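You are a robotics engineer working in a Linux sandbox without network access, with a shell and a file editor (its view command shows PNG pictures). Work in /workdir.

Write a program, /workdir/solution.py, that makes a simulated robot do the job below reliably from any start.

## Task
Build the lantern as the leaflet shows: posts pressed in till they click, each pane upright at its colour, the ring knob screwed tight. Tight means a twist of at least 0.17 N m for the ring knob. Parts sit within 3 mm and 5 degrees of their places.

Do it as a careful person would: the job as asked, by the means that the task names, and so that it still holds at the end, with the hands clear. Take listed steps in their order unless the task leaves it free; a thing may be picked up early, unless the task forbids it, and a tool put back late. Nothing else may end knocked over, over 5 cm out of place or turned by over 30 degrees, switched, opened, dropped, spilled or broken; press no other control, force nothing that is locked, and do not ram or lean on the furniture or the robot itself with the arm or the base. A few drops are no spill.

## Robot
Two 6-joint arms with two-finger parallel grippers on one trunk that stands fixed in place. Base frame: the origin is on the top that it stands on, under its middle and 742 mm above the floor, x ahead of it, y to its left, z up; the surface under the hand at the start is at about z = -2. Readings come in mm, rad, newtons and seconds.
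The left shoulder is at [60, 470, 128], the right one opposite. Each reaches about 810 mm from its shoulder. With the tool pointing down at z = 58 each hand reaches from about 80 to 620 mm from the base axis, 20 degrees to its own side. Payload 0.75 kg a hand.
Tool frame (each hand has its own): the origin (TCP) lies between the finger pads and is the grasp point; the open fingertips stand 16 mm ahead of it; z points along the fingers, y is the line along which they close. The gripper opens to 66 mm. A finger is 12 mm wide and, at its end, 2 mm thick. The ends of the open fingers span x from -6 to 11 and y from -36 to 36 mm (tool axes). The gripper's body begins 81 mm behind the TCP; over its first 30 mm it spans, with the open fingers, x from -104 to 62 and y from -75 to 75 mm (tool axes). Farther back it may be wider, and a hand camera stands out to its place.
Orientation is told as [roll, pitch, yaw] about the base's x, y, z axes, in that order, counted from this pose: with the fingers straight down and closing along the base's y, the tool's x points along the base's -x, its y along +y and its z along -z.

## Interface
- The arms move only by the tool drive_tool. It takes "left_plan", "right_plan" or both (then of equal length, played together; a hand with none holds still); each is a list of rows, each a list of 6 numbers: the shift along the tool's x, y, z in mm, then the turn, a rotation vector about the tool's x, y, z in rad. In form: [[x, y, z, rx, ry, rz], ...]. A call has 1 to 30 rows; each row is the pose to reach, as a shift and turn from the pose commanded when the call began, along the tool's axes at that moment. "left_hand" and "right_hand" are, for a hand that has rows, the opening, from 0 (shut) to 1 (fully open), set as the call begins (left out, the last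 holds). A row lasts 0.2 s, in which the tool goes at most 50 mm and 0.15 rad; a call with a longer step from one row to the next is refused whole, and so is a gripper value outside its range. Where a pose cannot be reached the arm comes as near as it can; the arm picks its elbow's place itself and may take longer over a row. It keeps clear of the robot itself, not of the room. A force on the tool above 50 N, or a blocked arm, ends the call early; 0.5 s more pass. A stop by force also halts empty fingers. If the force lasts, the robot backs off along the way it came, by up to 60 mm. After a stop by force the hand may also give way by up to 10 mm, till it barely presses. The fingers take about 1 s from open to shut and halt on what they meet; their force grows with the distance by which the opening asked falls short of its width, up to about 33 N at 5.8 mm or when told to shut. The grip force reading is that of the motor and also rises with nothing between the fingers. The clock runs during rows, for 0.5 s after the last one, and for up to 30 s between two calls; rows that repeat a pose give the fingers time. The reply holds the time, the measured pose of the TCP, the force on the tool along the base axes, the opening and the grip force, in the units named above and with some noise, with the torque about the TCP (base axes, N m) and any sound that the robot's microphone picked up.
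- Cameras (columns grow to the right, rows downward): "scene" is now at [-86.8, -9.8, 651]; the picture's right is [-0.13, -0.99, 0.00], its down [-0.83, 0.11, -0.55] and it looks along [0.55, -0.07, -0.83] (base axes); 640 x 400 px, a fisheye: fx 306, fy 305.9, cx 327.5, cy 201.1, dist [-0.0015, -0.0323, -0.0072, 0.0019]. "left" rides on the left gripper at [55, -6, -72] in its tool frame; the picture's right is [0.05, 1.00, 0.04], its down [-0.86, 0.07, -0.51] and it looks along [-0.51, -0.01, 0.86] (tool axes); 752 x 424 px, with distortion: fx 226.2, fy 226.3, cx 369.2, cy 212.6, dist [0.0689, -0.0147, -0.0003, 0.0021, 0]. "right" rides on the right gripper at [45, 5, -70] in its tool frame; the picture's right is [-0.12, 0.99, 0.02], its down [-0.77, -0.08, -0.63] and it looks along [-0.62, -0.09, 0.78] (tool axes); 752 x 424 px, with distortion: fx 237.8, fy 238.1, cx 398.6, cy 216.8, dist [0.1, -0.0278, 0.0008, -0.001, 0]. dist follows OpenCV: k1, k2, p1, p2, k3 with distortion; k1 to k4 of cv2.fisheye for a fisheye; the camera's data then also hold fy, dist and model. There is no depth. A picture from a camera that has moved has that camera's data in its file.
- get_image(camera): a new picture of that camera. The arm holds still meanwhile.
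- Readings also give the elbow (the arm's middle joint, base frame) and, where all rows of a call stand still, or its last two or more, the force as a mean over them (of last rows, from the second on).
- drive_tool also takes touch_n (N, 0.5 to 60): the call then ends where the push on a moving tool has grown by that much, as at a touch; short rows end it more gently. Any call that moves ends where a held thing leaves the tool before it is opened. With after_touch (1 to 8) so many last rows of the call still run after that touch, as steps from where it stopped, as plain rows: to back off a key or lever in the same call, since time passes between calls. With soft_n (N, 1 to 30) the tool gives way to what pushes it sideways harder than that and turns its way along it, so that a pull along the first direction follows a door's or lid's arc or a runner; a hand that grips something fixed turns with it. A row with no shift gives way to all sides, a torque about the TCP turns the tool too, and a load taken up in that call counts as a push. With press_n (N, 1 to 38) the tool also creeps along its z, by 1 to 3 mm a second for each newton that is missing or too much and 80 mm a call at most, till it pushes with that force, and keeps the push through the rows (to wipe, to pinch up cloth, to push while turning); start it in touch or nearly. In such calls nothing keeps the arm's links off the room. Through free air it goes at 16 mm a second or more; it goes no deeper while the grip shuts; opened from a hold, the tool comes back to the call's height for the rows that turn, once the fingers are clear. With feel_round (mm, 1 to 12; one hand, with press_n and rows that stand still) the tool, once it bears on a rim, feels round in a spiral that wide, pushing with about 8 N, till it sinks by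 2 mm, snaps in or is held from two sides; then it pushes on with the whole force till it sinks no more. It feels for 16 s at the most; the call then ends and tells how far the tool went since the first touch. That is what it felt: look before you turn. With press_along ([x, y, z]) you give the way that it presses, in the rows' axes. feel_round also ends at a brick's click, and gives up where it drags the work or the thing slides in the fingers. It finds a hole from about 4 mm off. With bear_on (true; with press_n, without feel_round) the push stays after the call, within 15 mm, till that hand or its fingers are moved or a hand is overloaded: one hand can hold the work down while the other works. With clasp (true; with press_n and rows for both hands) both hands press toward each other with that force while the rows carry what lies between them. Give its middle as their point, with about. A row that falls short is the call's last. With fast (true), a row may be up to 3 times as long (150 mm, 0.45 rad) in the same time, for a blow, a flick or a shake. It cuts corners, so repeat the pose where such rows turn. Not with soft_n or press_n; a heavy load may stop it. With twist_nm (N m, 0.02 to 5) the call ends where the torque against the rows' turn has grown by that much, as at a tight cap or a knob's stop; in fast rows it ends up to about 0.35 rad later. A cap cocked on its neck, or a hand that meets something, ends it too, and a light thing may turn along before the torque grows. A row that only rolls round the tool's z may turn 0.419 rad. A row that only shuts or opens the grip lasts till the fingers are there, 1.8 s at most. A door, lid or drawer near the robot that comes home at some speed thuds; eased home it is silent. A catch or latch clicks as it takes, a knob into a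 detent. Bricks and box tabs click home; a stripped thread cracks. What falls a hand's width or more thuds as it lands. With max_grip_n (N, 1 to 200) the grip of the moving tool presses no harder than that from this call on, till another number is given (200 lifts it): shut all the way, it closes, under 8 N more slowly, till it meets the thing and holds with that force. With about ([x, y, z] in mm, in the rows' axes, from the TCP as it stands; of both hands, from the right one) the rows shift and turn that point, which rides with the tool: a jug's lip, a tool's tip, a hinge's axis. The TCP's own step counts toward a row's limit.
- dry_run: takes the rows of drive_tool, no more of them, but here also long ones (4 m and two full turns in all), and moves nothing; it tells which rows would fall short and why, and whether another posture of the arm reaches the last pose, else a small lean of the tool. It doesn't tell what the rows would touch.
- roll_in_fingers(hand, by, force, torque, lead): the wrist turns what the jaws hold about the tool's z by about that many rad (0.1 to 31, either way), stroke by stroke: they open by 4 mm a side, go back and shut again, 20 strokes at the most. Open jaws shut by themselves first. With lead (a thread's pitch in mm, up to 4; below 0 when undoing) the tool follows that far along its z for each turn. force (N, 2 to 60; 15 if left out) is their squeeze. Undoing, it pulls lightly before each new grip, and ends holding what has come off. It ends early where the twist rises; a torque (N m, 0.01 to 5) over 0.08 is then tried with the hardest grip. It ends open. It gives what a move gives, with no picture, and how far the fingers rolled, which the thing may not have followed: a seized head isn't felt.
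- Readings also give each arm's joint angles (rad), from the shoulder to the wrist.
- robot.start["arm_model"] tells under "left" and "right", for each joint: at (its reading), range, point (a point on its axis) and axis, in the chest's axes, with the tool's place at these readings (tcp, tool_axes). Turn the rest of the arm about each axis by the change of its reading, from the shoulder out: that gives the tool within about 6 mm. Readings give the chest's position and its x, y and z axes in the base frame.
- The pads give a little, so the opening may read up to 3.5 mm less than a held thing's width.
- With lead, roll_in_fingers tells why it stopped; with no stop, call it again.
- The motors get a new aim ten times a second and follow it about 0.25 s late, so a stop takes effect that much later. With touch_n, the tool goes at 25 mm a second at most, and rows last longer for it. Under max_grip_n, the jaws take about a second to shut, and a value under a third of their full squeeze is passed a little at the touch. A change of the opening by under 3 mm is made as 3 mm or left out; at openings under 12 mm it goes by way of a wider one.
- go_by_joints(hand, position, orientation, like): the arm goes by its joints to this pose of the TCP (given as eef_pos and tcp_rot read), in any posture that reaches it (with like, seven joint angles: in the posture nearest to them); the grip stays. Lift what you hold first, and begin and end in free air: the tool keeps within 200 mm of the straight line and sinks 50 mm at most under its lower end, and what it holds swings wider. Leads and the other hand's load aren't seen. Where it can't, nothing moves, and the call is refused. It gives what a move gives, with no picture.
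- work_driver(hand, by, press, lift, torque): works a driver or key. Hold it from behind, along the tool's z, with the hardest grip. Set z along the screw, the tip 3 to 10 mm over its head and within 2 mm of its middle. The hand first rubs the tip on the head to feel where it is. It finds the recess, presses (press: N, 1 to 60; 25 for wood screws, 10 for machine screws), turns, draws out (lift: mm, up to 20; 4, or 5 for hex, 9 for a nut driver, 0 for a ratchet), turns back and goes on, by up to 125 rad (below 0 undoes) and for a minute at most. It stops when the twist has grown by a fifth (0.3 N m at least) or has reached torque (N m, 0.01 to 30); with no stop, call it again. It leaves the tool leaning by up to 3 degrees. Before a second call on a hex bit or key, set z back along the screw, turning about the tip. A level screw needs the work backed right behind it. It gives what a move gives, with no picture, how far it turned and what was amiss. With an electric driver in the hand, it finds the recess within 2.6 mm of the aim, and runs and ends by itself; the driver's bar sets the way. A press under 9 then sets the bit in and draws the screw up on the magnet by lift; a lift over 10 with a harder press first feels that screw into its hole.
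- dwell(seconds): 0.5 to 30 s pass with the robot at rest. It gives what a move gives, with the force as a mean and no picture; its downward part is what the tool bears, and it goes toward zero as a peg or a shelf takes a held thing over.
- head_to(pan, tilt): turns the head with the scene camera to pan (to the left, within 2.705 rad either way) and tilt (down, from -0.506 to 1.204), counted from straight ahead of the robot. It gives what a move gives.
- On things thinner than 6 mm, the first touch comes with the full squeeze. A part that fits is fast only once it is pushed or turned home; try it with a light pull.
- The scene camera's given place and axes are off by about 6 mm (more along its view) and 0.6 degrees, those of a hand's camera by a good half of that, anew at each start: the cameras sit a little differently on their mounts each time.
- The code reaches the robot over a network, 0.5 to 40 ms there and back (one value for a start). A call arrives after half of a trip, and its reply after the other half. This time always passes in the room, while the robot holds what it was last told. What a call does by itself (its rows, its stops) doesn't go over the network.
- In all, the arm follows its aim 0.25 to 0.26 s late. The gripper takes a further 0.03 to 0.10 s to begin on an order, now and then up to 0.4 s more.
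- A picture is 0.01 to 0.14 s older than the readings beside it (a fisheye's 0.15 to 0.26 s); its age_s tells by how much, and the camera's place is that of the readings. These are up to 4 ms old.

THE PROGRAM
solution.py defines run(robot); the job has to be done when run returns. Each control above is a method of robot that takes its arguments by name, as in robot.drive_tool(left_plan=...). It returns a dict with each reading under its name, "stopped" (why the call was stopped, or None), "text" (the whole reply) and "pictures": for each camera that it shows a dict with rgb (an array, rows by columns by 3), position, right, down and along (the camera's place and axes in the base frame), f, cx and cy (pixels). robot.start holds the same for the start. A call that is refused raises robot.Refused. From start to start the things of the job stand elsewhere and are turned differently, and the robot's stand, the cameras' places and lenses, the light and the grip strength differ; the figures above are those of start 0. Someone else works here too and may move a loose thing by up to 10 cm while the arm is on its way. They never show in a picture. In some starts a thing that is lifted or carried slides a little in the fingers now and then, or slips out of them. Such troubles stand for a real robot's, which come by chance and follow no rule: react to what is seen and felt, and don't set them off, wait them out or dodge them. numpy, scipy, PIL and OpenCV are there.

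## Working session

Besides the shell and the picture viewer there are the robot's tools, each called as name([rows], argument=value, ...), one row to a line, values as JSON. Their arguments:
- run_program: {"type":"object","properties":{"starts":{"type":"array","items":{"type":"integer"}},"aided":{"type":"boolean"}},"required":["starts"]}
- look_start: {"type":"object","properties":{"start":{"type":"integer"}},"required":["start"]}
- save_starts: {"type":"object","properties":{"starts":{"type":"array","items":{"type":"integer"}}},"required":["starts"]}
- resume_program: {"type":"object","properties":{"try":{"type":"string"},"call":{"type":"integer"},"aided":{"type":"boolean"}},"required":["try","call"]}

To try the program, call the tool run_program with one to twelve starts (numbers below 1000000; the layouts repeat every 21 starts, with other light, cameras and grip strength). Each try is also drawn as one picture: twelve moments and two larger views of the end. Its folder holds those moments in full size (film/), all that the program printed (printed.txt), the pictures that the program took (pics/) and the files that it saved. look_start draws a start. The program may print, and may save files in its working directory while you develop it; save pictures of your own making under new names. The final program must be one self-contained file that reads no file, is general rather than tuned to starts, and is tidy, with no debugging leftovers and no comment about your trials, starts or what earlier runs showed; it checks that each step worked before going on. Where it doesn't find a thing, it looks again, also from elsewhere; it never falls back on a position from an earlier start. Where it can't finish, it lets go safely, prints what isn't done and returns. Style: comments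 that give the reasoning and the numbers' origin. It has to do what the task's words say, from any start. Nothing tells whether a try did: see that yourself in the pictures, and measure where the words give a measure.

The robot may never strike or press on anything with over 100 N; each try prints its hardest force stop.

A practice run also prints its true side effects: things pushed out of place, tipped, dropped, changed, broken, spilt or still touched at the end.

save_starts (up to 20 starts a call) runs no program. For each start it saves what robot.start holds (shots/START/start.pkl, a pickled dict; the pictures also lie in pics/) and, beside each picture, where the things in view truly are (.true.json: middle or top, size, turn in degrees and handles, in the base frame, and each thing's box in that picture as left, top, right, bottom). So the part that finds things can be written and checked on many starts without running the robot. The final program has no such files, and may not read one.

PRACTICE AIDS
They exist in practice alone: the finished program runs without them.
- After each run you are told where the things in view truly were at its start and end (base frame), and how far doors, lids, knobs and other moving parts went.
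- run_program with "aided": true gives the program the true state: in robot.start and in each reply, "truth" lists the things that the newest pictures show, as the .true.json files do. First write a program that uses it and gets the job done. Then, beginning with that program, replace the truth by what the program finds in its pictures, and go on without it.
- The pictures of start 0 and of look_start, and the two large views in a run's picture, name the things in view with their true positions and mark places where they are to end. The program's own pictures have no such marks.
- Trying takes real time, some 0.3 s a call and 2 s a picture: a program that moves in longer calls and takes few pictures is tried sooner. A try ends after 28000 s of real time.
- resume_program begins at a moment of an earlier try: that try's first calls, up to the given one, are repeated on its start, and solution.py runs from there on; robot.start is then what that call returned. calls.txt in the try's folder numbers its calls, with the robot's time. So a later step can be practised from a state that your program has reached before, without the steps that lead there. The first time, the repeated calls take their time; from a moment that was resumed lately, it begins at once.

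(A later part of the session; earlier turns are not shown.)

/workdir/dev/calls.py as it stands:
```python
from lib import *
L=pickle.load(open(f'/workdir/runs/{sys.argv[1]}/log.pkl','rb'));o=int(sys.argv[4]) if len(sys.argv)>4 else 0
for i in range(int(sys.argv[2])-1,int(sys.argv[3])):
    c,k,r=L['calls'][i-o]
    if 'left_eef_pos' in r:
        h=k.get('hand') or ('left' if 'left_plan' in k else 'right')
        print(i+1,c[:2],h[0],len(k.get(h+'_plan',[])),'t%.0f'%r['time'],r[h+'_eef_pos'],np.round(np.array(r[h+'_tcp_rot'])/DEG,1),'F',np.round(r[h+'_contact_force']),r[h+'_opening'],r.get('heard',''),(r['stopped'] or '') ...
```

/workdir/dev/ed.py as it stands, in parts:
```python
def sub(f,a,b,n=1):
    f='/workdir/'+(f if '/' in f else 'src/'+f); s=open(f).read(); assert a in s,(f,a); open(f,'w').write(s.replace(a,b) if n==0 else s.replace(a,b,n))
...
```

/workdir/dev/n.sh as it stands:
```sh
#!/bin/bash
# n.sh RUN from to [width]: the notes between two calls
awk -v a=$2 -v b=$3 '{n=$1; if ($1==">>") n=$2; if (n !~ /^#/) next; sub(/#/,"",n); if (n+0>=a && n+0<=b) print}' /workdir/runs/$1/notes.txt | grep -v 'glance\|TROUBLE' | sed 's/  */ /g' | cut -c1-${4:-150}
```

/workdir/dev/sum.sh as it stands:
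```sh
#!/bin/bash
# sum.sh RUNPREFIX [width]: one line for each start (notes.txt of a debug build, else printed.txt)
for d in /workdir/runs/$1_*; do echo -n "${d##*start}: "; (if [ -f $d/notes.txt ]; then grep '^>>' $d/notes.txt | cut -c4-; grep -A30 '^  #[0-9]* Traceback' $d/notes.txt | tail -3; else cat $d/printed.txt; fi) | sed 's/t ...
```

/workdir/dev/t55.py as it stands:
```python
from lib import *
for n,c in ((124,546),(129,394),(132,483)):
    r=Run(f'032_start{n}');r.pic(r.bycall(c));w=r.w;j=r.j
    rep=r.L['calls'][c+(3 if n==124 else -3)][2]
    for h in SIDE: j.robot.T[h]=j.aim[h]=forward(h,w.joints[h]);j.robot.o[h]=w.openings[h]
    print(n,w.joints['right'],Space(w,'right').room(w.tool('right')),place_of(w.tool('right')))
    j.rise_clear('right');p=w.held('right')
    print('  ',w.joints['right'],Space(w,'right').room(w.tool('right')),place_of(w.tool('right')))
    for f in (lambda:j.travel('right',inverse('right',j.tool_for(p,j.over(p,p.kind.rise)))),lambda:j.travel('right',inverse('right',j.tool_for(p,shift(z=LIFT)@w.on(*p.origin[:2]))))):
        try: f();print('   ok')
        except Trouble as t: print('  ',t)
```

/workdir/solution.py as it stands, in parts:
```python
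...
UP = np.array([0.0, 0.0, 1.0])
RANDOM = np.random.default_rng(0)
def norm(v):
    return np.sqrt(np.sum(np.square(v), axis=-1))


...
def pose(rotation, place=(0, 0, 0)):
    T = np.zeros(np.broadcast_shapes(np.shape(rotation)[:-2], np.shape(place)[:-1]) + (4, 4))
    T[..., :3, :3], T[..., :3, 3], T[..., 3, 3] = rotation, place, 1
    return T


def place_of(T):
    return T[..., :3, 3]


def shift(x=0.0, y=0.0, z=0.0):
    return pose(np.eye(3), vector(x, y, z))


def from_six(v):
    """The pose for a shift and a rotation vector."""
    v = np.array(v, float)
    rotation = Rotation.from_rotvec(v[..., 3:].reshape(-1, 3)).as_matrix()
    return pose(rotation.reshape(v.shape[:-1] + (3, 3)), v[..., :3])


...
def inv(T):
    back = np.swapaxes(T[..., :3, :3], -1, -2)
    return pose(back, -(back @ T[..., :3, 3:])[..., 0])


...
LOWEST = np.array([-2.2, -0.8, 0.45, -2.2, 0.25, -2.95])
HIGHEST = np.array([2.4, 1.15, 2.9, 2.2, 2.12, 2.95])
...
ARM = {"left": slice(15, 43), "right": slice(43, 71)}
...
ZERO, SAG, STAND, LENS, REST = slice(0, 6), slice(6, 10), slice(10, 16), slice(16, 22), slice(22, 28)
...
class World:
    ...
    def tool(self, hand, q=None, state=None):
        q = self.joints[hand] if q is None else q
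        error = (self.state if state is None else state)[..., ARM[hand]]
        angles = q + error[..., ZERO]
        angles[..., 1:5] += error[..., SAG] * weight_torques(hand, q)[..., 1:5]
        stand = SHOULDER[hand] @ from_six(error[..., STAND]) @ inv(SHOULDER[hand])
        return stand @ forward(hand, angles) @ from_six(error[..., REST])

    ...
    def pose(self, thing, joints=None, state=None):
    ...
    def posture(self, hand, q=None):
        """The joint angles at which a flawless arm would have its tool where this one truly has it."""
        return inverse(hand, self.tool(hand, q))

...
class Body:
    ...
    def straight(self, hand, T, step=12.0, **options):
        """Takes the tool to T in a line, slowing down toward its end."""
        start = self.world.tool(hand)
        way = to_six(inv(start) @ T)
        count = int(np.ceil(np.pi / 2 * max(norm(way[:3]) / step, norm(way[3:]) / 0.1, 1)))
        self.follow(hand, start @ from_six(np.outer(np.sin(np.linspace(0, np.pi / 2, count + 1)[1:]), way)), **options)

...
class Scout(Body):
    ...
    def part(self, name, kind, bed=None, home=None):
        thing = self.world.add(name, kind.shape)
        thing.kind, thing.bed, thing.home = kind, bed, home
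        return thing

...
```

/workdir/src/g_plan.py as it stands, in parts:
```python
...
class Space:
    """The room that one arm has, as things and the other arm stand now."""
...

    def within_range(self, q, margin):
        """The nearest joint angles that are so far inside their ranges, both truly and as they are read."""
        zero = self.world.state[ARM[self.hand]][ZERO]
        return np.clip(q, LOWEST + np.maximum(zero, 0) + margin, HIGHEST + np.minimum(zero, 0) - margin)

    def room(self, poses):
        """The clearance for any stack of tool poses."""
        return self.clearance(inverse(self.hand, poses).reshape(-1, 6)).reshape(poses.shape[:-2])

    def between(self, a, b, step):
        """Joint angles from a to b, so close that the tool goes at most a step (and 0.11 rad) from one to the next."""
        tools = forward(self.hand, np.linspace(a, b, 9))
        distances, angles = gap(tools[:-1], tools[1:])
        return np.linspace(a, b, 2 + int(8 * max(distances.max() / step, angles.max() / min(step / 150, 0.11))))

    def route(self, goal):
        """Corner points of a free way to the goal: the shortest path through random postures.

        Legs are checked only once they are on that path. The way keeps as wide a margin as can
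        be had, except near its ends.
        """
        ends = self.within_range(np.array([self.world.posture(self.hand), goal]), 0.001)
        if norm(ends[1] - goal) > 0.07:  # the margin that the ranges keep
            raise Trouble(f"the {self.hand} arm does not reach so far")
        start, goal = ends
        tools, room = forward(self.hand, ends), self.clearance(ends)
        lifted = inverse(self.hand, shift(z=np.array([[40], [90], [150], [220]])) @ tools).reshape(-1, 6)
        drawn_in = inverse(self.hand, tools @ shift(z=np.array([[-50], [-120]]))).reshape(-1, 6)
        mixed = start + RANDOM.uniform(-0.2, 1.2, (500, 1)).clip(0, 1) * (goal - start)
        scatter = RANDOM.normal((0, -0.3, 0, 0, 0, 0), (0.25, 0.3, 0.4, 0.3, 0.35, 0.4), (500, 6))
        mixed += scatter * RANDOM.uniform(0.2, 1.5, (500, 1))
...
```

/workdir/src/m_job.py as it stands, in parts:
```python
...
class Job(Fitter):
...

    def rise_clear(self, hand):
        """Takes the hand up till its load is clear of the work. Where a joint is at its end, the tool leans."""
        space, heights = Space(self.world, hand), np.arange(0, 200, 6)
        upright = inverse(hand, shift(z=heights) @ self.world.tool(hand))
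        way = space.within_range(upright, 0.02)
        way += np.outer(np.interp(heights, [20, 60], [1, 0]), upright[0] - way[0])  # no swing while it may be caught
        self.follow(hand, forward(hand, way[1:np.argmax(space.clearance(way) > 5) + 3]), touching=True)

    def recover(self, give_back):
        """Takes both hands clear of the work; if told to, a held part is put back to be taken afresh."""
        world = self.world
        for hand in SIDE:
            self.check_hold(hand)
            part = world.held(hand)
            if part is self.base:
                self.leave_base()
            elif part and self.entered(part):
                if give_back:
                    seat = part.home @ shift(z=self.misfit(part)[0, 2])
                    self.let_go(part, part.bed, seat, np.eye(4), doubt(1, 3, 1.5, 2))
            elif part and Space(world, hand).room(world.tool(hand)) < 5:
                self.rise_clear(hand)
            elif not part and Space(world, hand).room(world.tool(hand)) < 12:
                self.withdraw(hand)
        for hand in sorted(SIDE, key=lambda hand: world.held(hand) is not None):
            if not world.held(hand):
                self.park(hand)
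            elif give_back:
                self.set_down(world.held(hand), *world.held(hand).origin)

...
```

```bash
cd /workdir/dev; cat > e_tmp.py <<'E'
from ed import *
between('m_job.py','    def rise_clear(self','    def recover(self','''    def rise_clear(self, part, count=1000):
        """Takes the held part's foot straight up till it is clear of the work. At the end of the reach, it leans."""
        world, hand, foot = self.world, part.parent, shift(*place_of(self.world.pose(part)))
        leans = RANDOM.normal(0, 0.2, (count, 3)) * RANDOM.uniform(-0.2, 1, (count, 1)).clip(0)
        heights = RANDOM.uniform(15, 200, count)
        tools = foot @ from_six(np.c_[np.outer(heights, UP), leans]) @ inv(foot) @ world.tool(hand)
        merit = 100 * np.minimum(Space(world, hand).room(tools), 5) - heights - 1000 * norm(leans)
        self.straight(hand, tools[np.argmax(merit)], 7, touching=True)

''')
sub('m_job.py','self.rise_clear(hand)','self.rise_clear(part)')
between('g_plan.py','    def within_range(self','    def room(self','')
sub('g_plan.py','''        ends = self.within_range(np.array([self.world.posture(self.hand), goal]), 0.001)
''','''        zero = self.world.state[ARM[self.hand]][ZERO]
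        ends = np.clip([self.world.posture(self.hand), goal],
                       LOWEST + np.maximum(zero, 0) + 0.001, HIGHEST + np.minimum(zero, 0) - 0.001)
''')
E
python e_tmp.py; sed -i "s/j.rise_clear('right');p=w.held('right')/p=w.held('right');j.rise_clear(p)/; s/place_of(w.tool('right'))/place_of(w.pose(w.held('right')))/" t55.py; python t55.py; ./build.sh; awk 'length>120' ../solution.py; python lint.py; ./build.sh dev/full.py
```

```text
124 [ 1.33  0.55  0.58 -0.04  1.99 -2.19] 1.662155834639807 [189.61  -0.93 159.43]
   [ 1.3   0.49  0.6   0.    1.96 -2.17] 15.641963674298543 [189.6   -1.01 182.76]
   the right arm does not reach so far
   ok
129 [ 1.15  0.38  0.76  0.21  2.13 -2.21] -99.0 [186.78 -82.95 177.92]
   [ 1.15  0.33  0.78  0.21  2.11 -2.19] 8.516576281125987 [186.75 -83.01 193.22]
   the right arm does not reach so far
   ok
132 [ 1.76  0.25  1.16 -0.62  2.16  2.1 ] -99.0 [ 103.   -125.26  176.12]
   [ 1.85  0.12  1.3  -0.69  2.06  2.14] 9.304488375911104 [ 102.99 -125.26  192.4 ]
   the right arm does not reach so far
   ok
2467 solution.py
unused def run
2551 solution.py
```

run_program(starts=[124,128,129,132,131,133,134,135,137,138,139,140])

```text
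start 124: the program ran to its end; ended at 1510 s after 835 calls; force stops 0; side effects: none; picture: runs/033_start124/film.png
truly, at the start (base frame, mm): lantern base middle [241.0, 11.0, 9.0], turned -154.0 degrees; lantern candle middle [239.0, 136.0, 26.0], turned 20.0 degrees; green pane middle [231.0, -336.0, 71.0], turned 166.0 degrees; yellow pane middle [251.0, -254.0, 71.0], turned -14.0 degrees; blue pane middle [260.0, -216.0, 71.0], turned -14.0 degrees; red pane middle [240.0, -298.0, 71.0], turned 166.0 degrees; top frame middle [234.0, 413.0, 0.0], turned -11.0 degrees; copper roof middle [8.0, -246.0, 32.0], turned -65.0 degrees; corner post middle [435.0, 246.0, 85.0], turned -107.0 degrees; corner post middle [424.0, 203.0, 85.0], turned 75.0 degrees; corner post middle [412.0, 160.0, 85.0], turned 75.0 degrees; corner post middle [400.0, 118.0, 85.0], turned 68.0 degrees; ring knob middle [159.0, 184.0, 2.0], turned 60.0 degrees; lantern leaflet middle [531.0, -50.0, 129.0], turned -101.0 degrees; post holder middle [418.0, 182.0, 5.0], turned -105.0 degrees; pane holder middle [245.0, -276.0, 8.0], turned -104.0 degrees
truly, at the end (base frame, mm): lantern base middle [186.0, -52.0, 9.0], turned -159.0 degrees; yellow pane middle [165.0, 0.0, 86.0], turned 21.0 degrees; blue pane middle [239.0, -32.0, 86.0], turned -69.0 degrees; red pane middle [134.0, -72.0, 86.0], turned -69.0 degrees; top frame middle [186.0, -53.0, 164.0], turned 21.0 degrees; copper roof middle [186.0, -53.0, 201.0], turned -70.0 degrees; corner post middle [218.0, 21.0, 85.0], turned -159.0 degrees; corner post middle [113.0, -20.0, 85.0], turned -158.0 degrees; corner post middle [259.0, -84.0, 85.0], turned 111.0 degrees; corner post middle [154.0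, -126.0, 85.0], turned 111.0 degrees; ring knob middle [186.0, -53.0, 255.0], turned -58.0 degrees; pane holder middle [246.0, -275.0, 8.0], turned -104.0 degrees

start 128: the program ran to its end; ended at 1410 s after 788 calls; force stops 0; side effects: none; picture: runs/033_start128/film.png
truly, at the start (base frame, mm): lantern base middle [214.0, -148.0, 13.0], turned 175.0 degrees; lantern candle middle [176.0, 11.0, 31.0], turned -14.0 degrees; green pane middle [415.0, -258.0, 77.0], turned 162.0 degrees; yellow pane middle [428.0, -220.0, 77.0], turned 162.0 degrees; blue pane middle [401.0, -301.0, 77.0], turned -18.0 degrees; red pane middle [387.0, -343.0, 77.0], turned -18.0 degrees; top frame middle [177.0, 181.0, 3.0], turned 177.0 degrees; copper roof middle [419.0, -540.0, 36.0], turned 0.0 degrees; corner post middle [443.0, 207.0, 92.0], turned 98.0 degrees; corner post middle [450.0, 161.0, 92.0], turned 98.0 degrees; corner post middle [456.0, 115.0, 92.0], turned 178.0 degrees; corner post middle [463.0, 69.0, 92.0], turned 9.0 degrees; ring knob middle [436.0, -50.0, 5.0], turned 90.0 degrees; post holder middle [453.0, 138.0, 8.0], turned -82.0 degrees; pane holder middle [408.0, -281.0, 11.0], turned -108.0 degrees; lantern leaflet middle [631.0, -135.0, 133.0], turned -96.0 degrees
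truly, at the end (base frame, mm): lantern base middle [212.0, -144.0, 13.0], turned 173.0 degrees; yellow pane middle [221.0, -85.0, 93.0], turned 173.0 degrees; blue pane middle [271.0, -151.0, 93.0], turned -97.0 degrees; red pane middle [154.0, -136.0, 93.0], turned -98.0 degrees; top frame middle [212.0, -144.0, 176.0], turned -97.0 degrees; copper roof middle [212.0, -144.0, 215.0], turned 84.0 degrees; corner post middle [264.0, -211.0, 92.0], turned 82.0 degrees; corner post middle [146.0, -195.0, 92.0], turned 83.0 degrees; corner post middle [279.0, -93.0, 92.0], turned 173.0 degrees; corner post middle [161.0, -77.0, 92.0], turned -7.0 degrees; ring knob middle [212.0, -144.0, 272.0], turned 153.0 degrees; pane holder middle [408.0, -281.0, 11.0], turned -108.0 degrees; folded red t-shirt middle [277.0, 751.0, 25.0], turned -95.0 degrees

start 129: the program ran to its end; ended at 1554 s after 868 calls; force stops 0; side effects: none; picture: runs/033_start129/film.png
truly, at the start (base frame, mm): lantern base middle [211.0, -162.0, 11.0], turned -72.0 degrees; lantern candle middle [211.0, 55.0, 29.0], turned 5.0 degrees; green pane middle [426.0, -147.0, 78.0], turned 9.0 degrees; yellow pane middle [448.0, -285.0, 78.0], turned 9.0 degrees; blue pane middle [440.0, -239.0, 78.0], turned 9.0 degrees; red pane middle [433.0, -193.0, 78.0], turned 9.0 degrees; top frame middle [113.0, 255.0, 0.0], turned 107.0 degrees; copper roof middle [453.0, -465.0, 35.0], turned 90.0 degrees; corner post middle [420.0, 292.0, 93.0], turned 83.0 degrees; corner post middle [414.0, 244.0, 93.0], turned 83.0 degrees; corner post middle [408.0, 196.0, 93.0], turned 83.0 degrees; corner post middle [402.0, 147.0, 93.0], turned 83.0 degrees; ring knob middle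 [315.0, 210.0, 3.0], turned 12.0 degrees; post holder middle [411.0, 220.0, 5.0], turned -97.0 degrees; pane holder middle [437.0, -218.0, 8.0], turned -81.0 degrees; lantern leaflet middle [628.0, 51.0, 135.0], turned -80.0 degrees
truly, at the end (base frame, mm): lantern base middle [192.0, -161.0, 11.0], turned -61.0 degrees; green pane middle [247.0, -132.0, 94.0], turned 119.0 degrees; yellow pane middle [137.0, -190.0, 94.0], turned -61.0 degrees; blue pane middle [162.0, -107.0, 94.0], turned -152.0 degrees; top frame middle [192.0, -160.0, 180.0], turned -151.0 degrees; copper roof middle [192.0, -160.0, 221.0], turned -153.0 degrees; corner post middle [217.0, -77.0, 93.0], turned 119.0 degrees; corner post middle [108.0, -136.0, 93.0], turned 120.0 degrees; corner post middle [276.0, -186.0, 93.0], turned 119.0 degrees; corner post middle [167.0, -245.0, 93.0], turned 28.0 degrees; ring knob middle [192.0, -160.0, 281.0], turned 80.0 degrees

start 132: the program ran to its end; ended at 1608 s after 851 calls; force stops 0; side effects: none; picture: runs/033_start132/film.png
truly, at the start (base frame, mm): lantern base middle [277.0, 7.0, 15.0], turned 169.0 degrees; lantern candle middle [115.0, 57.0, 33.0], turned 125.0 degrees; green pane middle [288.0, -306.0, 81.0], turned 176.0 degrees; yellow pane middle [294.0, -219.0, 81.0], turned -4.0 degrees; blue pane middle [291.0, -261.0, 81.0], turned -4.0 degrees; red pane middle [297.0, -174.0, 81.0], turned 176.0 degrees; top frame middle [279.0, 410.0, 5.0], turned 7.0 degrees; copper roof middle [62.0, -233.0, 39.0], turned 152.0 degrees; corner post middle [455.0, 238.0, 96.0], turned -25.0 degrees; corner post middle [435.0, 195.0, 96.0], turned -124.0 degrees; corner post middle [415.0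, 152.0, 96.0], turned -24.0 degrees; corner post middle [395.0, 109.0, 96.0], turned 65.0 degrees; ring knob middle [284.0, 178.0, 8.0], turned 120.0 degrees; lantern leaflet middle [540.0, -96.0, 141.0], turned -103.0 degrees; post holder middle [425.0, 174.0, 10.0], turned -115.0 degrees; pane holder middle [293.0, -240.0, 13.0], turned -94.0 degrees
truly, at the end (base frame, mm): lantern base middle [145.0, -73.0, 15.0], turned 147.0 degrees; yellow pane middle [178.0, -22.0, 97.0], turned -33.0 degrees; red pane middle [94.0, -40.0, 97.0], turned -123.0 degrees; top frame middle [145.0, -73.0, 181.0], turned -34.0 degrees; copper roof middle [145.0, -74.0, 221.0], turned 146.0 degrees; corner post middle [127.0, 11.0, 96.0], turned -33.0 degrees; corner post middle [229.0, -55.0, 96.0], turned -122.0 degrees; corner post middle [62.0, -91.0, 96.0], turned -32.0 degrees; ring knob middle [145.0, -74.0, 279.0], turned 105.0 degrees; pane holder middle [292.0, -246.0, 13.0], turned -91.0 degrees

start 131: the program ran to its end; ended at 1325 s after 717 calls; force stops 0; side effects: none; picture: runs/033_start131/film.png
truly, at the start (base frame, mm): lantern base middle [201.0, -107.0, 9.0], turned -177.0 degrees; lantern candle middle [304.0, 47.0, 26.0], turned 134.0 degrees; green pane middle [376.0, -233.0, 70.0], turned -2.0 degrees; yellow pane middle [374.0, -275.0, 70.0], turned -2.0 degrees; blue pane middle [373.0, -317.0, 70.0], turned -2.0 degrees; red pane middle [371.0, -359.0, 70.0], turned -2.0 degrees; top frame middle [270.0, 265.0, 0.0], turned 9.0 degrees; copper roof middle [339.0, -587.0, 31.0], turned -21.0 degrees; corner post middle [397.0, 125.0, 84.0], turned -170.0 degrees; corner post middle [400.0, 81.0, 84.0],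 turned 93.0 degrees; corner post middle [402.0, 36.0, 84.0], turned 93.0 degrees; corner post middle [404.0, -8.0, 84.0], turned 93.0 degrees; ring knob middle [231.0, 79.0, 2.0], turned -86.0 degrees; post holder middle [401.0, 59.0, 5.0], turned -87.0 degrees; lantern leaflet middle [560.0, -125.0, 123.0], turned -93.0 degrees; pane holder middle [373.0, -298.0, 7.0], turned -92.0 degrees
truly, at the end (base frame, mm): lantern base middle [201.0, -107.0, 9.0], turned -177.0 degrees; blue pane middle [258.0, -104.0, 85.0], turned -87.0 degrees; red pane middle [145.0, -111.0, 85.0], turned -87.0 degrees; top frame middle [201.0, -107.0, 164.0], turned -177.0 degrees; copper roof middle [201.0, -108.0, 201.0], turned -177.0 degrees; corner post middle [261.0, -160.0, 85.0], turned -177.0 degrees; corner post middle [148.0, -167.0, 85.0], turned 93.0 degrees; corner post middle [254.0, -48.0, 85.0], turned 94.0 degrees; corner post middle [141.0, -54.0, 85.0], turned -86.0 degrees; ring knob middle [201.0, -108.0, 255.0], turned 2.0 degrees; pane holder middle [373.0, -298.0, 7.0], turned -92.0 degrees

start 133: the program ran to its end; ended at 1670 s after 952 calls; force stops 0; side effects: none; picture: runs/033_start133/film.png
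truly, at the start (base frame, mm): lantern base middle [286.0, -24.0, 7.0], turned -178.0 degrees; lantern candle middle [364.0, 225.0, 24.0], turned -31.0 degrees; green pane middle [345.0, -250.0, 70.0], turned -5.0 degrees; yellow pane middle [341.0, -293.0, 70.0], turned -5.0 degrees; blue pane middle [348.0, -206.0, 70.0], turned -5.0 degrees; red pane middle [352.0, -162.0, 70.0], turned -5.0 degrees; top frame middle [181.0, 298.0, -3.0], turned -123.0 degrees; copper roof middle [269.0, -518.0, 30.0], turned 59.0 degrees; corner post middle [435.0, 273.0, 85.0], turned 101.0 degrees; corner post middle [444.0, 228.0, 85.0], turned 99.0 degrees; corner post middle [453.0, 183.0, 85.0], turned 3.0 degrees; corner post middle [462.0, 139.0, 85.0], turned 101.0 degrees; ring knob middle [282.0, 116.0, 0.0], turned -69.0 degrees; post holder middle [449.0, 206.0, 2.0], turned -79.0 degrees; pane holder middle [346.0, -230.0, 5.0], turned -95.0 degrees; lantern leaflet middle [627.0, -88.0, 124.0], turned -90.0 degrees
truly, at the end (base frame, mm): lantern base middle [228.0, -64.0, 7.0], turned -168.0 degrees; yellow pane middle [216.0, -6.0, 86.0], turned 12.0 degrees; blue pane middle [285.0, -52.0, 86.0], turned -78.0 degrees; red pane middle [170.0, -75.0, 86.0], turned -78.0 degrees; top frame middle [228.0, -64.0, 167.0], turned -79.0 degrees; copper roof middle [228.0, -63.0, 205.0], turned 102.0 degrees; corner post middle [296.0, -109.0, 85.0], turned 102.0 degrees; corner post middle [182.0, -133.0, 85.0], turned 101.0 degrees; corner post middle [273.0, 5.0, 85.0], turned 102.0 degrees; corner post middle [159.0, -19.0, 85.0], turned 12.0 degrees; ring knob middle [228.0, -63.0, 261.0], turned -74.0 degrees; pane holder middle [346.0, -230.0, 5.0],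 turned -95.0 degrees

start 134: the program ran to its end; ended at 1528 s after 785 calls; force stops 0; side effects: none; picture: runs/033_start134/film.png
truly, at the start (base frame, mm): lantern base middle [291.0, -37.0, 17.0], turned -29.0 degrees; lantern candle middle [168.0, -169.0, 34.0], turned 101.0 degrees; green pane middle [311.0, -232.0, 81.0], turned -40.0 degrees; yellow pane middle [228.0, -331.0, 81.0], turned -40.0 degrees; blue pane middle [256.0, -297.0, 81.0], turned -40.0 degrees; red pane middle [285.0, -263.0, 81.0], turned -40.0 degrees; top frame middle [266.0, 358.0, 7.0], turned -77.0 degrees; copper roof middle [305.0, -523.0, 40.0], turned 132.0 degrees; corner post middle [453.0, 242.0, 96.0], turned 81.0 degrees; corner post middle [442.0, 197.0, 96.0], turned -5.0 degrees; corner post middle [431.0, 151.0, 96.0], turned -13.0 degrees; corner post middle [420.0, 106.0, 96.0], turned 76.0 degrees; ring knob middle [304.0, 119.0, 9.0], turned -10.0 degrees; lantern leaflet middle [559.0, -139.0, 142.0], turned -101.0 degrees; pane holder middle [269.0, -282.0, 15.0], turned -130.0 degrees; post holder middle [436.0, 174.0, 12.0], turned -104.0 degrees
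truly, at the end (base frame, mm): lantern base middle [183.0, -94.0, 17.0], turned -29.0 degrees; green pane middle [212.0, -42.0, 97.0], turned 151.0 degrees; blue pane middle [131.0, -66.0, 97.0], turned -119.0 degrees; top frame middle [183.0, -94.0, 179.0], turned -30.0 degrees; copper roof middle [184.0, -94.0, 218.0], turned 150.0 degrees; corner post middle [160.0, -14.0, 96.0], turned 61.0 degrees; corner post middle [263.0, -71.0, 96.0], turned 61.0 degrees; corner post middle [102.0, -118.0, 96.0], turned -28.0 degrees; ring knob middle [184.0, -94.0, 274.0], turned -24.0 degrees; pane holder middle [269.0, -282.0, 15.0], turned -130.0 degrees

start 135: the program ran to its end; ended at 1564 s after 809 calls; force stops 0; side effects: none; picture: runs/033_start135/film.png
truly, at the start (base frame, mm): lantern base middle [279.0, -49.0, 17.0], turned -92.0 degrees; lantern candle middle [463.0, -74.0, 36.0], turned -139.0 degrees; green pane middle [456.0, 130.0, 85.0], turned -24.0 degrees; yellow pane middle [436.0, 87.0, 85.0], turned -24.0 degrees; blue pane middle [495.0, 217.0, 85.0], turned -24.0 degrees; red pane middle [475.0, 173.0, 85.0], turned -24.0 degrees; top frame middle [299.0, 352.0, 6.0], turned 48.0 degrees; copper roof middle [152.0, -264.0, 41.0], turned 147.0 degrees; corner post middle [371.0, -265.0, 101.0], turned 62.0 degrees; corner post middle [350.0, -310.0, 101.0], turned 63.0 degrees; corner post middle [330.0, -355.0, 101.0], turned -113.0 degrees; corner post middle [309.0, -400.0, 101.0], turned -118.0 degrees; ring knob middle [255.0, 138.0, 9.0], turned 28.0 degrees; lantern leaflet middle [584.0, -135.0, 123.0], turned -100.0 degrees; pane holder middle [465.0, 150.0, 15.0], turned -114.0 degrees; post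 holder middle [340.0, -332.0, 11.0], turned -115.0 degrees
truly, at the end (base frame, mm): lantern base middle [183.0, 110.0, 17.0], turned -94.0 degrees; yellow pane middle [120.0, 115.0, 102.0], turned -94.0 degrees; copper roof middle [184.0, 111.0, 231.0], turned 84.0 degrees; corner post middle [116.0, 52.0, 101.0], turned -93.0 degrees; corner post middle [125.0, 178.0, 101.0], turned -93.0 degrees; ring knob middle [184.0, 111.0, 292.0], turned -33.0 degrees; post holder middle [340.0, -332.0, 11.0], turned -115.0 degrees

start 137: the program ran to its end; ended at 1507 s after 833 calls; force stops 0; side effects: none; picture: runs/033_start137/film.png
truly, at the start (base frame, mm): lantern base middle [346.0, -79.0, 13.0], turned 172.0 degrees; lantern candle middle [261.0, 88.0, 31.0], turned 74.0 degrees; green pane middle [321.0, -368.0, 78.0], turned -12.0 degrees; yellow pane middle [330.0, -324.0, 78.0], turned -12.0 degrees; blue pane middle [339.0, -280.0, 78.0], turned -12.0 degrees; red pane middle [348.0, -236.0, 78.0], turned -12.0 degrees; top frame middle [251.0, 392.0, 3.0], turned 176.0 degrees; copper roof middle [436.0, -516.0, 36.0], turned 168.0 degrees; corner post middle [356.0, 206.0, 93.0], turned -77.0 degrees; corner post middle [367.0, 160.0, 93.0], turned 103.0 degrees; corner post middle [377.0, 114.0, 93.0], turned -173.0 degrees; corner post middle [388.0, 68.0, 93.0], turned 103.0 degrees; ring knob middle [150.0, 126.0, 5.0], turned 78.0 degrees; post holder middle [372.0, 137.0, 8.0], turned -77.0 degrees; lantern leaflet middle [549.0, 69.0, 135.0], turned -87.0 degrees; pane holder middle [334.0, -304.0, 11.0], turned -102.0 degrees
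truly, at the end (base frame, mm): lantern base middle [256.0, -95.0, 13.0], turned 173.0 degrees; green pane middle [248.0, -154.0, 94.0], turned 173.0 degrees; yellow pane middle [263.0, -34.0, 94.0], turned -7.0 degrees; blue pane middle [315.0, -102.0, 94.0], turned -97.0 degrees; red pane middle [196.0, -87.0, 94.0], turned -97.0 degrees; top frame middle [255.0, -94.0, 178.0], turned -8.0 degrees; copper roof middle [256.0, -94.0, 217.0], turned -9.0 degrees; corner post middle [308.0, -162.0, 93.0], turned -97.0 degrees; corner post middle [188.0, -147.0, 93.0], turned 82.0 degrees; corner post middle [323.0, -42.0, 93.0], turned 172.0 degrees; corner post middle [203.0, -27.0, 93.0], turned -97.0 degrees; ring knob middle [256.0, -94.0, 275.0], turned 165.0 degrees; pane holder middle [334.0, -304.0, 11.0], turned -102.0 degrees

start 138: the program ran to its end; ended at 1405 s after 804 calls; force stops 0; side effects: none; picture: runs/033_start138/film.png
truly, at the start (base frame, mm): lantern base middle [138.0, -162.0, 13.0], turned -61.0 degrees; lantern candle middle [361.0, -58.0, 31.0], turned -134.0 degrees; green pane middle [411.0, -180.0, 79.0], turned -4.0 degrees; yellow pane middle [404.0, -272.0, 79.0], turned -4.0 degrees; blue pane middle [408.0, -226.0, 79.0], turned -4.0 degrees; red pane middle [415.0, -134.0, 79.0], turned -4.0 degrees; top frame middle [282.0, 418.0, 2.0], turned 39.0 degrees; copper roof middle [327.0, -485.0, 37.0], turned -63.0 degrees; corner post middle [363.0, 267.0, 94.0], turned 78.0 degrees; corner post middle [351.0, 220.0, 94.0], turned -15.0 degrees; corner post middle [339.0, 174.0, 94.0], turned 75.0 degrees; corner post middle [326.0, 127.0, 94.0], turned 75.0 degrees; ring knob middle [227.0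, 97.0, 5.0], turned -27.0 degrees; post holder middle [345.0, 197.0, 7.0], turned -105.0 degrees; pane holder middle [409.0, -205.0, 11.0], turned -94.0 degrees; lantern leaflet middle [587.0, 149.0, 133.0], turned -83.0 degrees
truly, at the end (base frame, mm): lantern base middle [138.0, -161.0, 13.0], turned -62.0 degrees; green pane middle [192.0, -132.0, 95.0], turned -62.0 degrees; blue pane middle [109.0, -106.0, 95.0], turned 28.0 degrees; top frame middle [138.0, -161.0, 180.0], turned 27.0 degrees; copper roof middle [137.0, -161.0, 221.0], turned -64.0 degrees; corner post middle [164.0, -78.0, 95.0], turned 117.0 degrees; corner post middle [56.0, -135.0, 95.0], turned -63.0 degrees; corner post middle [221.0, -187.0, 95.0], turned 118.0 degrees; ring knob middle [137.0, -161.0, 279.0], turned -25.0 degrees

start 139: the program ran to its end; ended at 1462 s after 802 calls; force stops 1, the hardest at 76 N; side effects: none; picture: runs/033_start139/film.png
truly, at the start (base frame, mm): lantern base middle [200.0, 105.0, 11.0], turned -34.0 degrees; lantern candle middle [298.0, -93.0, 29.0], turned 59.0 degrees; green pane middle [410.0, -167.0, 75.0], turned -5.0 degrees; yellow pane middle [414.0, -123.0, 75.0], turned -5.0 degrees; blue pane middle [419.0, -78.0, 75.0], turned -5.0 degrees; red pane middle [423.0, -34.0, 75.0], turned -5.0 degrees; top frame middle [333.0, 392.0, 1.0], turned -92.0 degrees; copper roof middle [264.0, -313.0, 34.0], turned 63.0 degrees; corner post middle [405.0, 247.0, 90.0], turned 80.0 degrees; corner post middle [397.0, 202.0, 90.0], turned -108.0 degrees; corner post middle [389.0, 156.0, 90.0], turned 168.0 degrees; corner post middle [380.0, 111.0, 90.0], turned 89.0 degrees; ring knob middle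 [190.0, 256.0, 3.0], turned -2.0 degrees; post holder middle [393.0, 179.0, 6.0], turned -100.0 degrees; pane holder middle [416.0, -102.0, 9.0], turned -95.0 degrees
truly, at the end (base frame, mm): lantern base middle [163.0, -52.0, 11.0], turned -22.0 degrees; green pane middle [186.0, 2.0, 91.0], turned 158.0 degrees; blue pane middle [108.0, -30.0, 91.0], turned 68.0 degrees; red pane middle [218.0, -74.0, 91.0], turned 68.0 degrees; top frame middle [163.0, -52.0, 173.0], turned -112.0 degrees; copper roof middle [163.0, -52.0, 212.0], turned 67.0 degrees; corner post middle [131.0, 25.0, 90.0], turned 68.0 degrees; corner post middle [240.0, -20.0, 90.0], turned 158.0 degrees; corner post middle [86.0, -85.0, 90.0], turned 159.0 degrees; corner post middle [196.0, -129.0, 90.0], turned 69.0 degrees; ring knob middle [163.0, -52.0, 268.0], turned -73.0 degrees

start 140: the program ran to its end; ended at 1636 s after 958 calls; force stops 0; side effects: none; picture: runs/033_start140/film.png
truly, at the start (base frame, mm): lantern base middle [369.0, -6.0, 8.0], turned 92.0 degrees; lantern candle middle [206.0, -72.0, 27.0], turned 59.0 degrees; green pane middle [395.0, -260.0, 74.0], turned 5.0 degrees; yellow pane middle [391.0, -215.0, 74.0], turned 5.0 degrees; blue pane middle [402.0, -351.0, 74.0], turned 5.0 degrees; red pane middle [398.0, -305.0, 74.0], turned 5.0 degrees; top frame middle [207.0, 284.0, -2.0], turned -169.0 degrees; copper roof middle [107.0, -222.0, 32.0], turned -171.0 degrees; corner post middle [392.0, 288.0, 89.0], turned -92.0 degrees; corner post middle [397.0, 241.0, 89.0], turned 104.0 degrees; corner post middle [402.0, 194.0, 89.0], turned 96.0 degrees; corner post middle [408.0, 147.0, 89.0], turned -80.0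 degrees; ring knob middle [222.0, 32.0, 1.0], turned 127.0 degrees; post holder middle [400.0, 218.0, 3.0], turned -84.0 degrees; pane holder middle [396.0, -285.0, 6.0], turned -85.0 degrees; lantern leaflet middle [602.0, 7.0, 130.0], turned -82.0 degrees
truly, at the end (base frame, mm): lantern base middle [270.0, -124.0, 8.0], turned 115.0 degrees; green pane middle [215.0, -148.0, 90.0], turned -65.0 degrees; blue pane middle [296.0, -179.0, 90.0], turned 25.0 degrees; red pane middle [245.0, -68.0, 90.0], turned -155.0 degrees; top frame middle [270.0, -123.0, 174.0], turned 114.0 degrees; copper roof middle [270.0, -123.0, 214.0], turned 113.0 degrees; corner post middle [240.0, -204.0, 89.0], turned -65.0 degrees; corner post middle [351.0, -154.0, 89.0], turned 115.0 degrees; corner post middle [190.0, -94.0, 89.0], turned 114.0 degrees; corner post middle [300.0, -43.0, 89.0], turned 25.0 degrees; ring knob middle [270.0, -123.0, 272.0], turned -84.0 degrees; pane holder middle [396.0, -285.0, 6.0], turned -85.0 degrees
```

```bash
cd /workdir/dev; ./sum.sh 033 600
```

```text
124: slide;mv candle;twist 0.43;off 1.2;off 0.3;BUILT;
128: nfw-r;#215 going on without another view: the right camera has nowhere to look from;mv ring knob;twist 0.43;off 0.8;BUILT;
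129: slide;nfw-r;nfw-r;#311 !the right arm was stopped: out of reach;twist 0.49;off 0.7;BUILT;
131: nfw-r;twist 0.45;off 0.2;BUILT;
132: mv roof;#63 !the roof has been moved;mv roof;mv candle;slide;twist 0.56;off 0.4;BUILT;
133: slide;#193 !the post 1 does not go in;nfw-r;mv candle;mv ring knob;#760 !the ring knob is not seen in the hand;#764 !the ring knob is not seen in the hand;twist 0.50;off 1.3;off 0.2;BUILT;
134: mv candle;#64 !the candle has been moved;slide;nfw-r;#322 !the blue pane does not go all the way down;twist 0.53;off 1.5;off 0.6;BUILT;
135: mv ring knob;slide;nfw-l;nfw-l;nfw-l;nfw-l;mv candle;twist 0.45;off 1.0;BUILT;
137: slide;mv candle;twist 0.49;off 1.4;off 0.3;BUILT;
138: nfw-r;nfw-r;twist 0.54;off 0.6;BUILT;
139: slide;mv candle;twist 0.44;off 1.5;off 0.7;BUILT;
140: mv roof;mv candle;slide;nfw-r;nfw-r;nfw-r;#194 going on without another view: the right camera cannot get a view;twist 0.48;off 0.5;BUILT;
```

```bash
cd /workdir/dev; n=$(grep 'passed its limit' ../runs/033_start139/notes.txt | head -1 | sed 's/ *#\([0-9]*\).*/\1/'); ./n.sh 033_start139 $((n-14)) $((n+8)) 200; python calls.py 033_start139 $((n-8)) $((n+5)); grep -H 'passed its limit' ../runs/0[23]*/notes.txt | grep -v '>>' | sed 's/.*runs\///; s/\/notes.txt: *//; s/(the readings.*//' | cut -c1-140
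```

```text
 #660 final True 0.23703529036475857 [ 0.23 0.07 0.23 0.09 0.06 -0.3 ]
 #660 MARK done ring knob t=1150 cpu=223
 #665 knob [[0.19 0.1 5.25]] -6.3992336207802145 [160.61 -50.48 246.37] -21.693822466082437
 #667 knob [[0.15 0.07 5.23]] -7.177709913265152 [160.57 -50.42 246.32] -21.775913525240075
 #669 settled 1 0.44
 #670 MARK stroke t=1178 cpu=225
 #672 drive_tool stopped in row 27 (right hand): the force on the tool passed its limit at 76 N (the readings are from after the stop); the commanded pose is now the measured one
 #675 twist 0.08 1.277 [-1.4 -6.2 7.9] 0.0 
 #676 twist 0.03 1.341 [ 1. 5.8 17.3] 0.0 
 #677 twist 0.06 1.401 [ 1.1 6. 17.9] 0.0 
 #678 twist 0.02 1.459 [ 1.5 5.8 18. ] 0.0 
 #679 twist 0.1 1.525 [-1. -5.2 8.6] 0.0 
 #680 twist 0.03 1.583 [ 1. 1.3 12.1] 0.0 
664 dr r 5 t1172 [163.9, -46.3, 327.6] [ -0.6   2.  171.9] F [2. 8. 8.] 56.9  
666 dr r 8 t1174 [164.1, -47.2, 289.6] [ -0.5   2.2 172.7] F [ 3. 14.  8.] 56.9  
668 dr r 4 t1176 [163.4, -46.5, 286.8] [ -0.6   1.9 172.5] F [ 3. 15.  9.] 56.9  
669 go r 0 t1177 [164.3, -46.7, 286.2] [ -0.6   1.9 172.4] F [-0.  3.  2.] 56.9  
670 dr r 2 t1178 [164.6, -47.8, 285.6] [ -0.2   2.  172.4] F [-1. -3.  0.] 0.0  
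671 dr r 6 t1180 [164.6, -47.9, 285.6] [ -0.2   1.9 172.4] F [-1. -1.  0.] 0.0  
672 dr r 28 t1186 [163.7, -48.4, 286.5] [-0.1 -1.9  6.1] F [0. 2. 2.] 0.0  stopped in row 27 (right hand): the forc
673 go r 0 t1187 [163.9, -48.0, 286.5] [ 0.  -2.   6.1] F [2. 7. 3.] 0.0  
674 dr r 6 t1188 [162.3, -47.5, 284.8] [-0.1 -1.8  6.3] F [-0. -2.  9.] 0.0  
675 dr r 3 t1190 [162.3, -47.5, 284.7] [-0.1 -1.8  3.5] F [-1. -6.  8.] 0.0  
676 dr r 3 t1191 [162.3, -47.4, 284.7] [ 0.  -1.8 -0.2] F [ 1.  6. 17.] 0.0  
677 dr r 3 t1192 [162.3, -47.3, 284.7] [ 0.1 -1.8 -3.6] F [ 1.  6. 18.] 0.0  
023_start57#604 drive_tool stopped in row 6 (right hand): the force on the tool passed its limit at 50 N 
023_start59#143 drive_tool stopped in row 5 (left hand): the force on the tool passed its limit at 50 N 
025_start64#681 drive_tool stopped in row 5 (right hand): the force on the tool passed its limit at 50 N 
026_start96#354 drive_tool stopped in row 12 (right hand): the force on the tool passed its limit at 54 N 
026_start96<run_path>.Trouble: the right arm was stopped: stopped in row 12 (right hand): the force on the tool passed its limit at 54 N 
027_start100#722 drive_tool stopped in row 20 (right hand): the force on the tool passed its limit at 50 N 
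027_start111#812 drive_tool stopped in row 2 (right hand): the force on the tool passed its limit at 61 N 
028_start111#0 dwell [138.9, -52.1, 294.3] [-0.9, -1.1, -1.9] stopped (right hand): the force on the tool passed its limit at 67 N 
032_start123#778 drive_tool stopped in row 17 (right hand): the force on the tool passed its limit at 50 N 
033_start139#672 drive_tool stopped in row 27 (right hand): the force on the tool passed its limit at 76 N 
```

```bash
cd /workdir/dev; cat spike.py; for d in ../runs/028_* ../runs/029_* ../runs/030_*; do echo $d; wc -l $d/notes.txt; head -30 $d/notes.txt | cut -c1-190; done; ./n.sh 027_start111 805 816 150; python calls.py 027_start111 806 815
```

```text
def trial(robot):
    job=resumed(robot,BLOB);h='right';w=job.world;R=np.random.default_rng(1)
    T0=w.tool(h);op=20;job.lose_aim(h)
    job.push(h,0);job.grip(h,57);job.regain_aim(h);job.see_knob(h);ring=job.ring_pose(h);ring=min([ring,ring@turn(z=np.pi)],key=lambda T:gap(T,T0)[1])
    note('ring vs tool',place_of(ring)-place_of(T0))
    for i in range(12):
        for cond in 'ABC':
            try:
                job.grip(h,op,max_grip_n=200)
                job.settle(h,shift(*R.normal(0,.5,2),{'A':0,'B':2,'C':0}[cond])@ring,tries=3)
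                job.grip(h,0,max_grip_n=10 if cond=='C' else 200)
                n=0
                if cond!='B': n+=not job.push(h,12)
                out=[]
                for k in range(2):
                    r=job.call('dwell',seconds=20)
                    if r['stopped']: out.append(r['stopped'][62:70]);job.lose_aim(h);break
                note('RES',cond,n,out,'z %.1f'%(w.tool(h)[2,3]-ring[2,3]),job.force(h))
                job.push(h,0)
            except Trouble as t: note('RES',cond,'trouble',t)
../runs/028_start111
30 ../runs/028_start111/notes.txt
  #0 dwell [140.2, -52.2, 293.7] [1.7, 3.1, 7.6] None
  #0 dwell [140.2, -52.2, 293.7] [0.8, 3.8, 9.8] None
  #0 dwell [140.2, -52.2, 293.7] [2.2, 3.6, 9.8] None
  #0 dwell [140.2, -52.2, 293.7] [1.7, 3.6, 9.4] None
  #0 dwell [138.9, -52.1, 294.3] [-0.9, -1.1, -1.9] stopped (right hand): the force on the tool passed its limit at 67 N (the readings are from after the stop); the commanded pose is now the
  #0 dwell [138.9, -52.1, 294.3] [-0.6, 0.0, -2.8] None
  #0 up [139.1, -51.9, 294.3] -0.176 [0.6, 5.5, 0.8] 0.0 
  #0 down [139.3, -51.9, 294.1] -0.182 [0.1, -5.3, -6.5] 0.0 
  #0 up [139.4, -52.0, 294.1] -0.18 [1.2, 7.9, 1.0] 0.0 
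  #0 down [139.6, -51.8, 294.0] -0.18 [-0.2, -0.9, -1.0] 0.0 
  #0 up [139.6, -52.2, 294.0] -0.18 [-1.2, -1.3, -6.3] 0.0 
  #0 down [139.7, -51.8, 294.0] -0.18 [1.4, 6.0, 6.4] 0.0 
  #0 up [139.9, -51.8, 294.1] -0.18 [1.7, 4.6, -0.1] 0.0 
  #0 down [139.8, -52.1, 294.0] -0.18 [-1.5, -7.2, -7.7] 0.0 
  #0 up [140.6, -52.6, 294.8] -0.178 [0.0, 2.5, -1.0] 0.0 
  #0 down [140.4, -52.4, 294.8] -0.185 [-1.4, -7.6, -8.2] 0.0 
  #0 up [140.6, -52.5, 294.8] -0.174 [-0.6, 0.4, -3.9] 0.0 
  #0 down [140.8, -52.5, 294.8] -0.181 [0.1, 1.9, -0.9] 0.0 
  #0 up [140.6, -52.2, 294.9] -0.18 [1.1, 3.8, -0.2] 0.0 
  #0 down [140.6, -52.2, 293.8] -0.18 [-0.6, -0.4, -2.0] 0.0 
  #0 up [140.7, -51.8, 295.1] -0.18 [-2.2, -8.4, -10.4] 0.0 
  #0 down [140.5, -51.4, 295.1] -0.185 [-0.4, -1.4, -3.0] 0.0 
  #0 up [140.5, -51.8, 295.1] -0.176 [0.0, 2.0, -3.2] 0.0 
  #0 down [140.8, -51.6, 293.6] -0.178 [-0.8, -4.5, -3.4] 0.0 
  #0 up [140.7, -51.9, 293.6] -0.18 [-0.9, -4.2, -6.9] 0.0 
  #0 down [140.4, -52.2, 293.9] -0.18 [-1.1, -6.4, -7.2] 0.0 
  #0 up [140.5, -52.3, 294.0] -0.18 [-0.7, -2.9, -6.9] 0.0 
  #0 down [140.5, -51.9, 294.0] -0.18 [-1.0, -5.4, -7.3] 0.0 
  #0 up [140.5, -52.1, 294.0] -0.18 [0.6, 2.0, -3.8] 0.0 
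  #0 down [140.6, -52.0, 293.9] -0.18 [-2.6, -11.3, -9.8] 0.0 
../runs/029_start111
122 ../runs/029_start111/notes.txt
  #816 knob [[0.16 0.07 0.4 ]] -9.664949034185762 [143.75 -62.65 250.94] 158.89525885729455
  #816 ring vs tool [ 1.67 -0.07 -0.67]
  #820 settled 3 0.76
  #824 RES A 0 [] z 0.5 [-0.27 -1.59 11.73]
  #827 settled 1 0.56
  #830 RES B 0 [] z 2.8 [-0.7  -3.52  0.03]
  #835 settled 3 0.73
  #839 RES C 0 [] z -2.3 [-1.52 -5.8   8.03]
  #844 settled 3 0.27
  #848 RES A 0 [] z 0.6 [-0.87 -1.96 11.76]
  #853 settled 3 0.76
  #856 RES B 0 [] z 6.6 [1.   6.2  0.52]
  #861 settled 3 1.28
  #865 RES C 0 [] z 1.0 [ 1.24  7.76 19.27]
  #869 settled 2 0.39
  #873 RES A 0 [] z 0.4 [-0.92 -5.77 10.03]
  #878 settled 3 0.76
  #881 RES B 0 [] z 0.7 [-1.21 -3.83  0.16]
  #886 settled 3 0.77
  #890 RES C 0 [] z 1.1 [ 0.82  2.34 13.77]
  #893 settled 1 0.59
  #897 RES A 0 [] z -0.2 [ 0.6   1.7  13.83]
  #900 settled 1 0.34
  #903 RES B 0 [] z 1.9 [0.03 1.84 0.06]
  #906 settled 1 0.30
  #910 RES C 0 [] z -2.3 [ 0.65  3.59 15.19]
  #914 settled 2 0.51
  #918 RES A 0 [] z -2.2 [ 0.13  0.02 13.85]
  #923 settled 3 0.78
  #926 RES B 0 [] z 1.1 [2.16 9.19 4.6 ]
../runs/030_start111
74 ../runs/030_start111/notes.txt
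  #816 knob [[ 0.24  0.1  -0.16]] -9.987148552349174 [143.92 -63.05 250.37] 158.8006120708513
  #816 ring vs tool [-0.98  0.46 -0.72]
  #819 settled 2 0.56
  #823 RES A 0 [] z -1.3 [ 0.39  1.45 12.34]
  #827 settled 2 0.47
  #830 RES B 0 [] z 3.3 [1.77 7.27 0.32]
  #834 settled 2 0.21
  #838 RES C 0 [] z -0.2 [ 0.71  5.9  17.7 ]
  #843 settled 3 0.98
  #847 RES A 0 [] z -1.3 [ 0.08  1.21 11.77]
  #851 settled 2 0.58
  #854 RES B 0 [] z 1.7 [ 0.79  3.75 -0.03]
  #857 settled 1 0.20
  #861 RES C 0 [] z -2.3 [-0.34 -0.78 13.23]
  #866 settled 3 0.35
  #870 RES A 0 [] z 0.9 [-0.27 -3.61  8.96]
  #874 settled 2 0.38
  #877 RES B 0 [] z 2.9 [1.27 6.28 3.4 ]
  #881 settled 2 0.56
  #885 RES C 0 [] z 0.4 [-0.5  -0.93 12.04]
  #888 settled 1 0.48
  #892 RES A 0 [] z 0.9 [-0.9  -3.48 10.08]
  #895 settled 1 0.40
  #898 RES B 0 [] z 2.8 [1.72 6.21 0.  ]
  #901 settled 1 0.26
  #905 RES C 0 [] z -0.1 [-1.49 -4.76  8.24]
  #910 settled 3 1.60
  #914 RES A 0 [] z 0.3 [-0.67 -3.52 10.2 ]
  #919 settled 3 0.49
  #922 RES B 0 [] z 1.6 [1.31 7.39 4.92]
 #806 knob [[0.22 0.1 0.39]] -10.325394937461558 [144.58 -63.28 250.93] 158.90984652836167
 #808 settled 0 0.55
 #809 MARK stroke t=1547 cpu=237
 #812 drive_tool stopped in row 2 (right hand): the force on the tool passed its limit at 61 N (the readings are from after the stop); the commanded p
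 #814 knob [[ 0.3 -0.02 -0.22]] 169.78946532150078 [142.67 -62.84 250.28] 158.2775590809613
807 dr r 30 t1545 [139.7, -51.8, 292.7] [ -3.2  -2.  170.3] F [ 0. -3. -0.] 57.7  
808 dr r 2 t1546 [139.7, -51.8, 292.7] [ -3.2  -2.  170.3] F [-0. -3.  0.] 57.7  
809 dr r 2 t1547 [137.6, -51.5, 294.4] [ -3.6  -2.2 170.9] F [1. 1. 2.] 0.0  
810 dr r 6 t1549 [137.6, -51.3, 294.4] [ -3.6  -2.2 170.9] F [ 2.  9. 15.] 0.0  
811 dr r 27 t1558 [140.3, -52.2, 293.7] [  3.3   2.1 -10.4] F [1. 2. 6.] 0.0  
812 dr r 6 t1559 [138.3, -52.2, 293.7] [  3.2   2.2 -10.5] F [-0. -5. -3.] 0.0  stopped in row 2 (right hand): the force
813 dr r 2 t1561 [139.1, -51.8, 293.6] [  3.3   2.2 -10.5] F [1. 5. 4.] 58.0  
815 dr r 30 t1568 [140.1, -52.0, 295.6] [ -3.9  -1.9 170.5] F [2. 8. 4.] 58.0  
```

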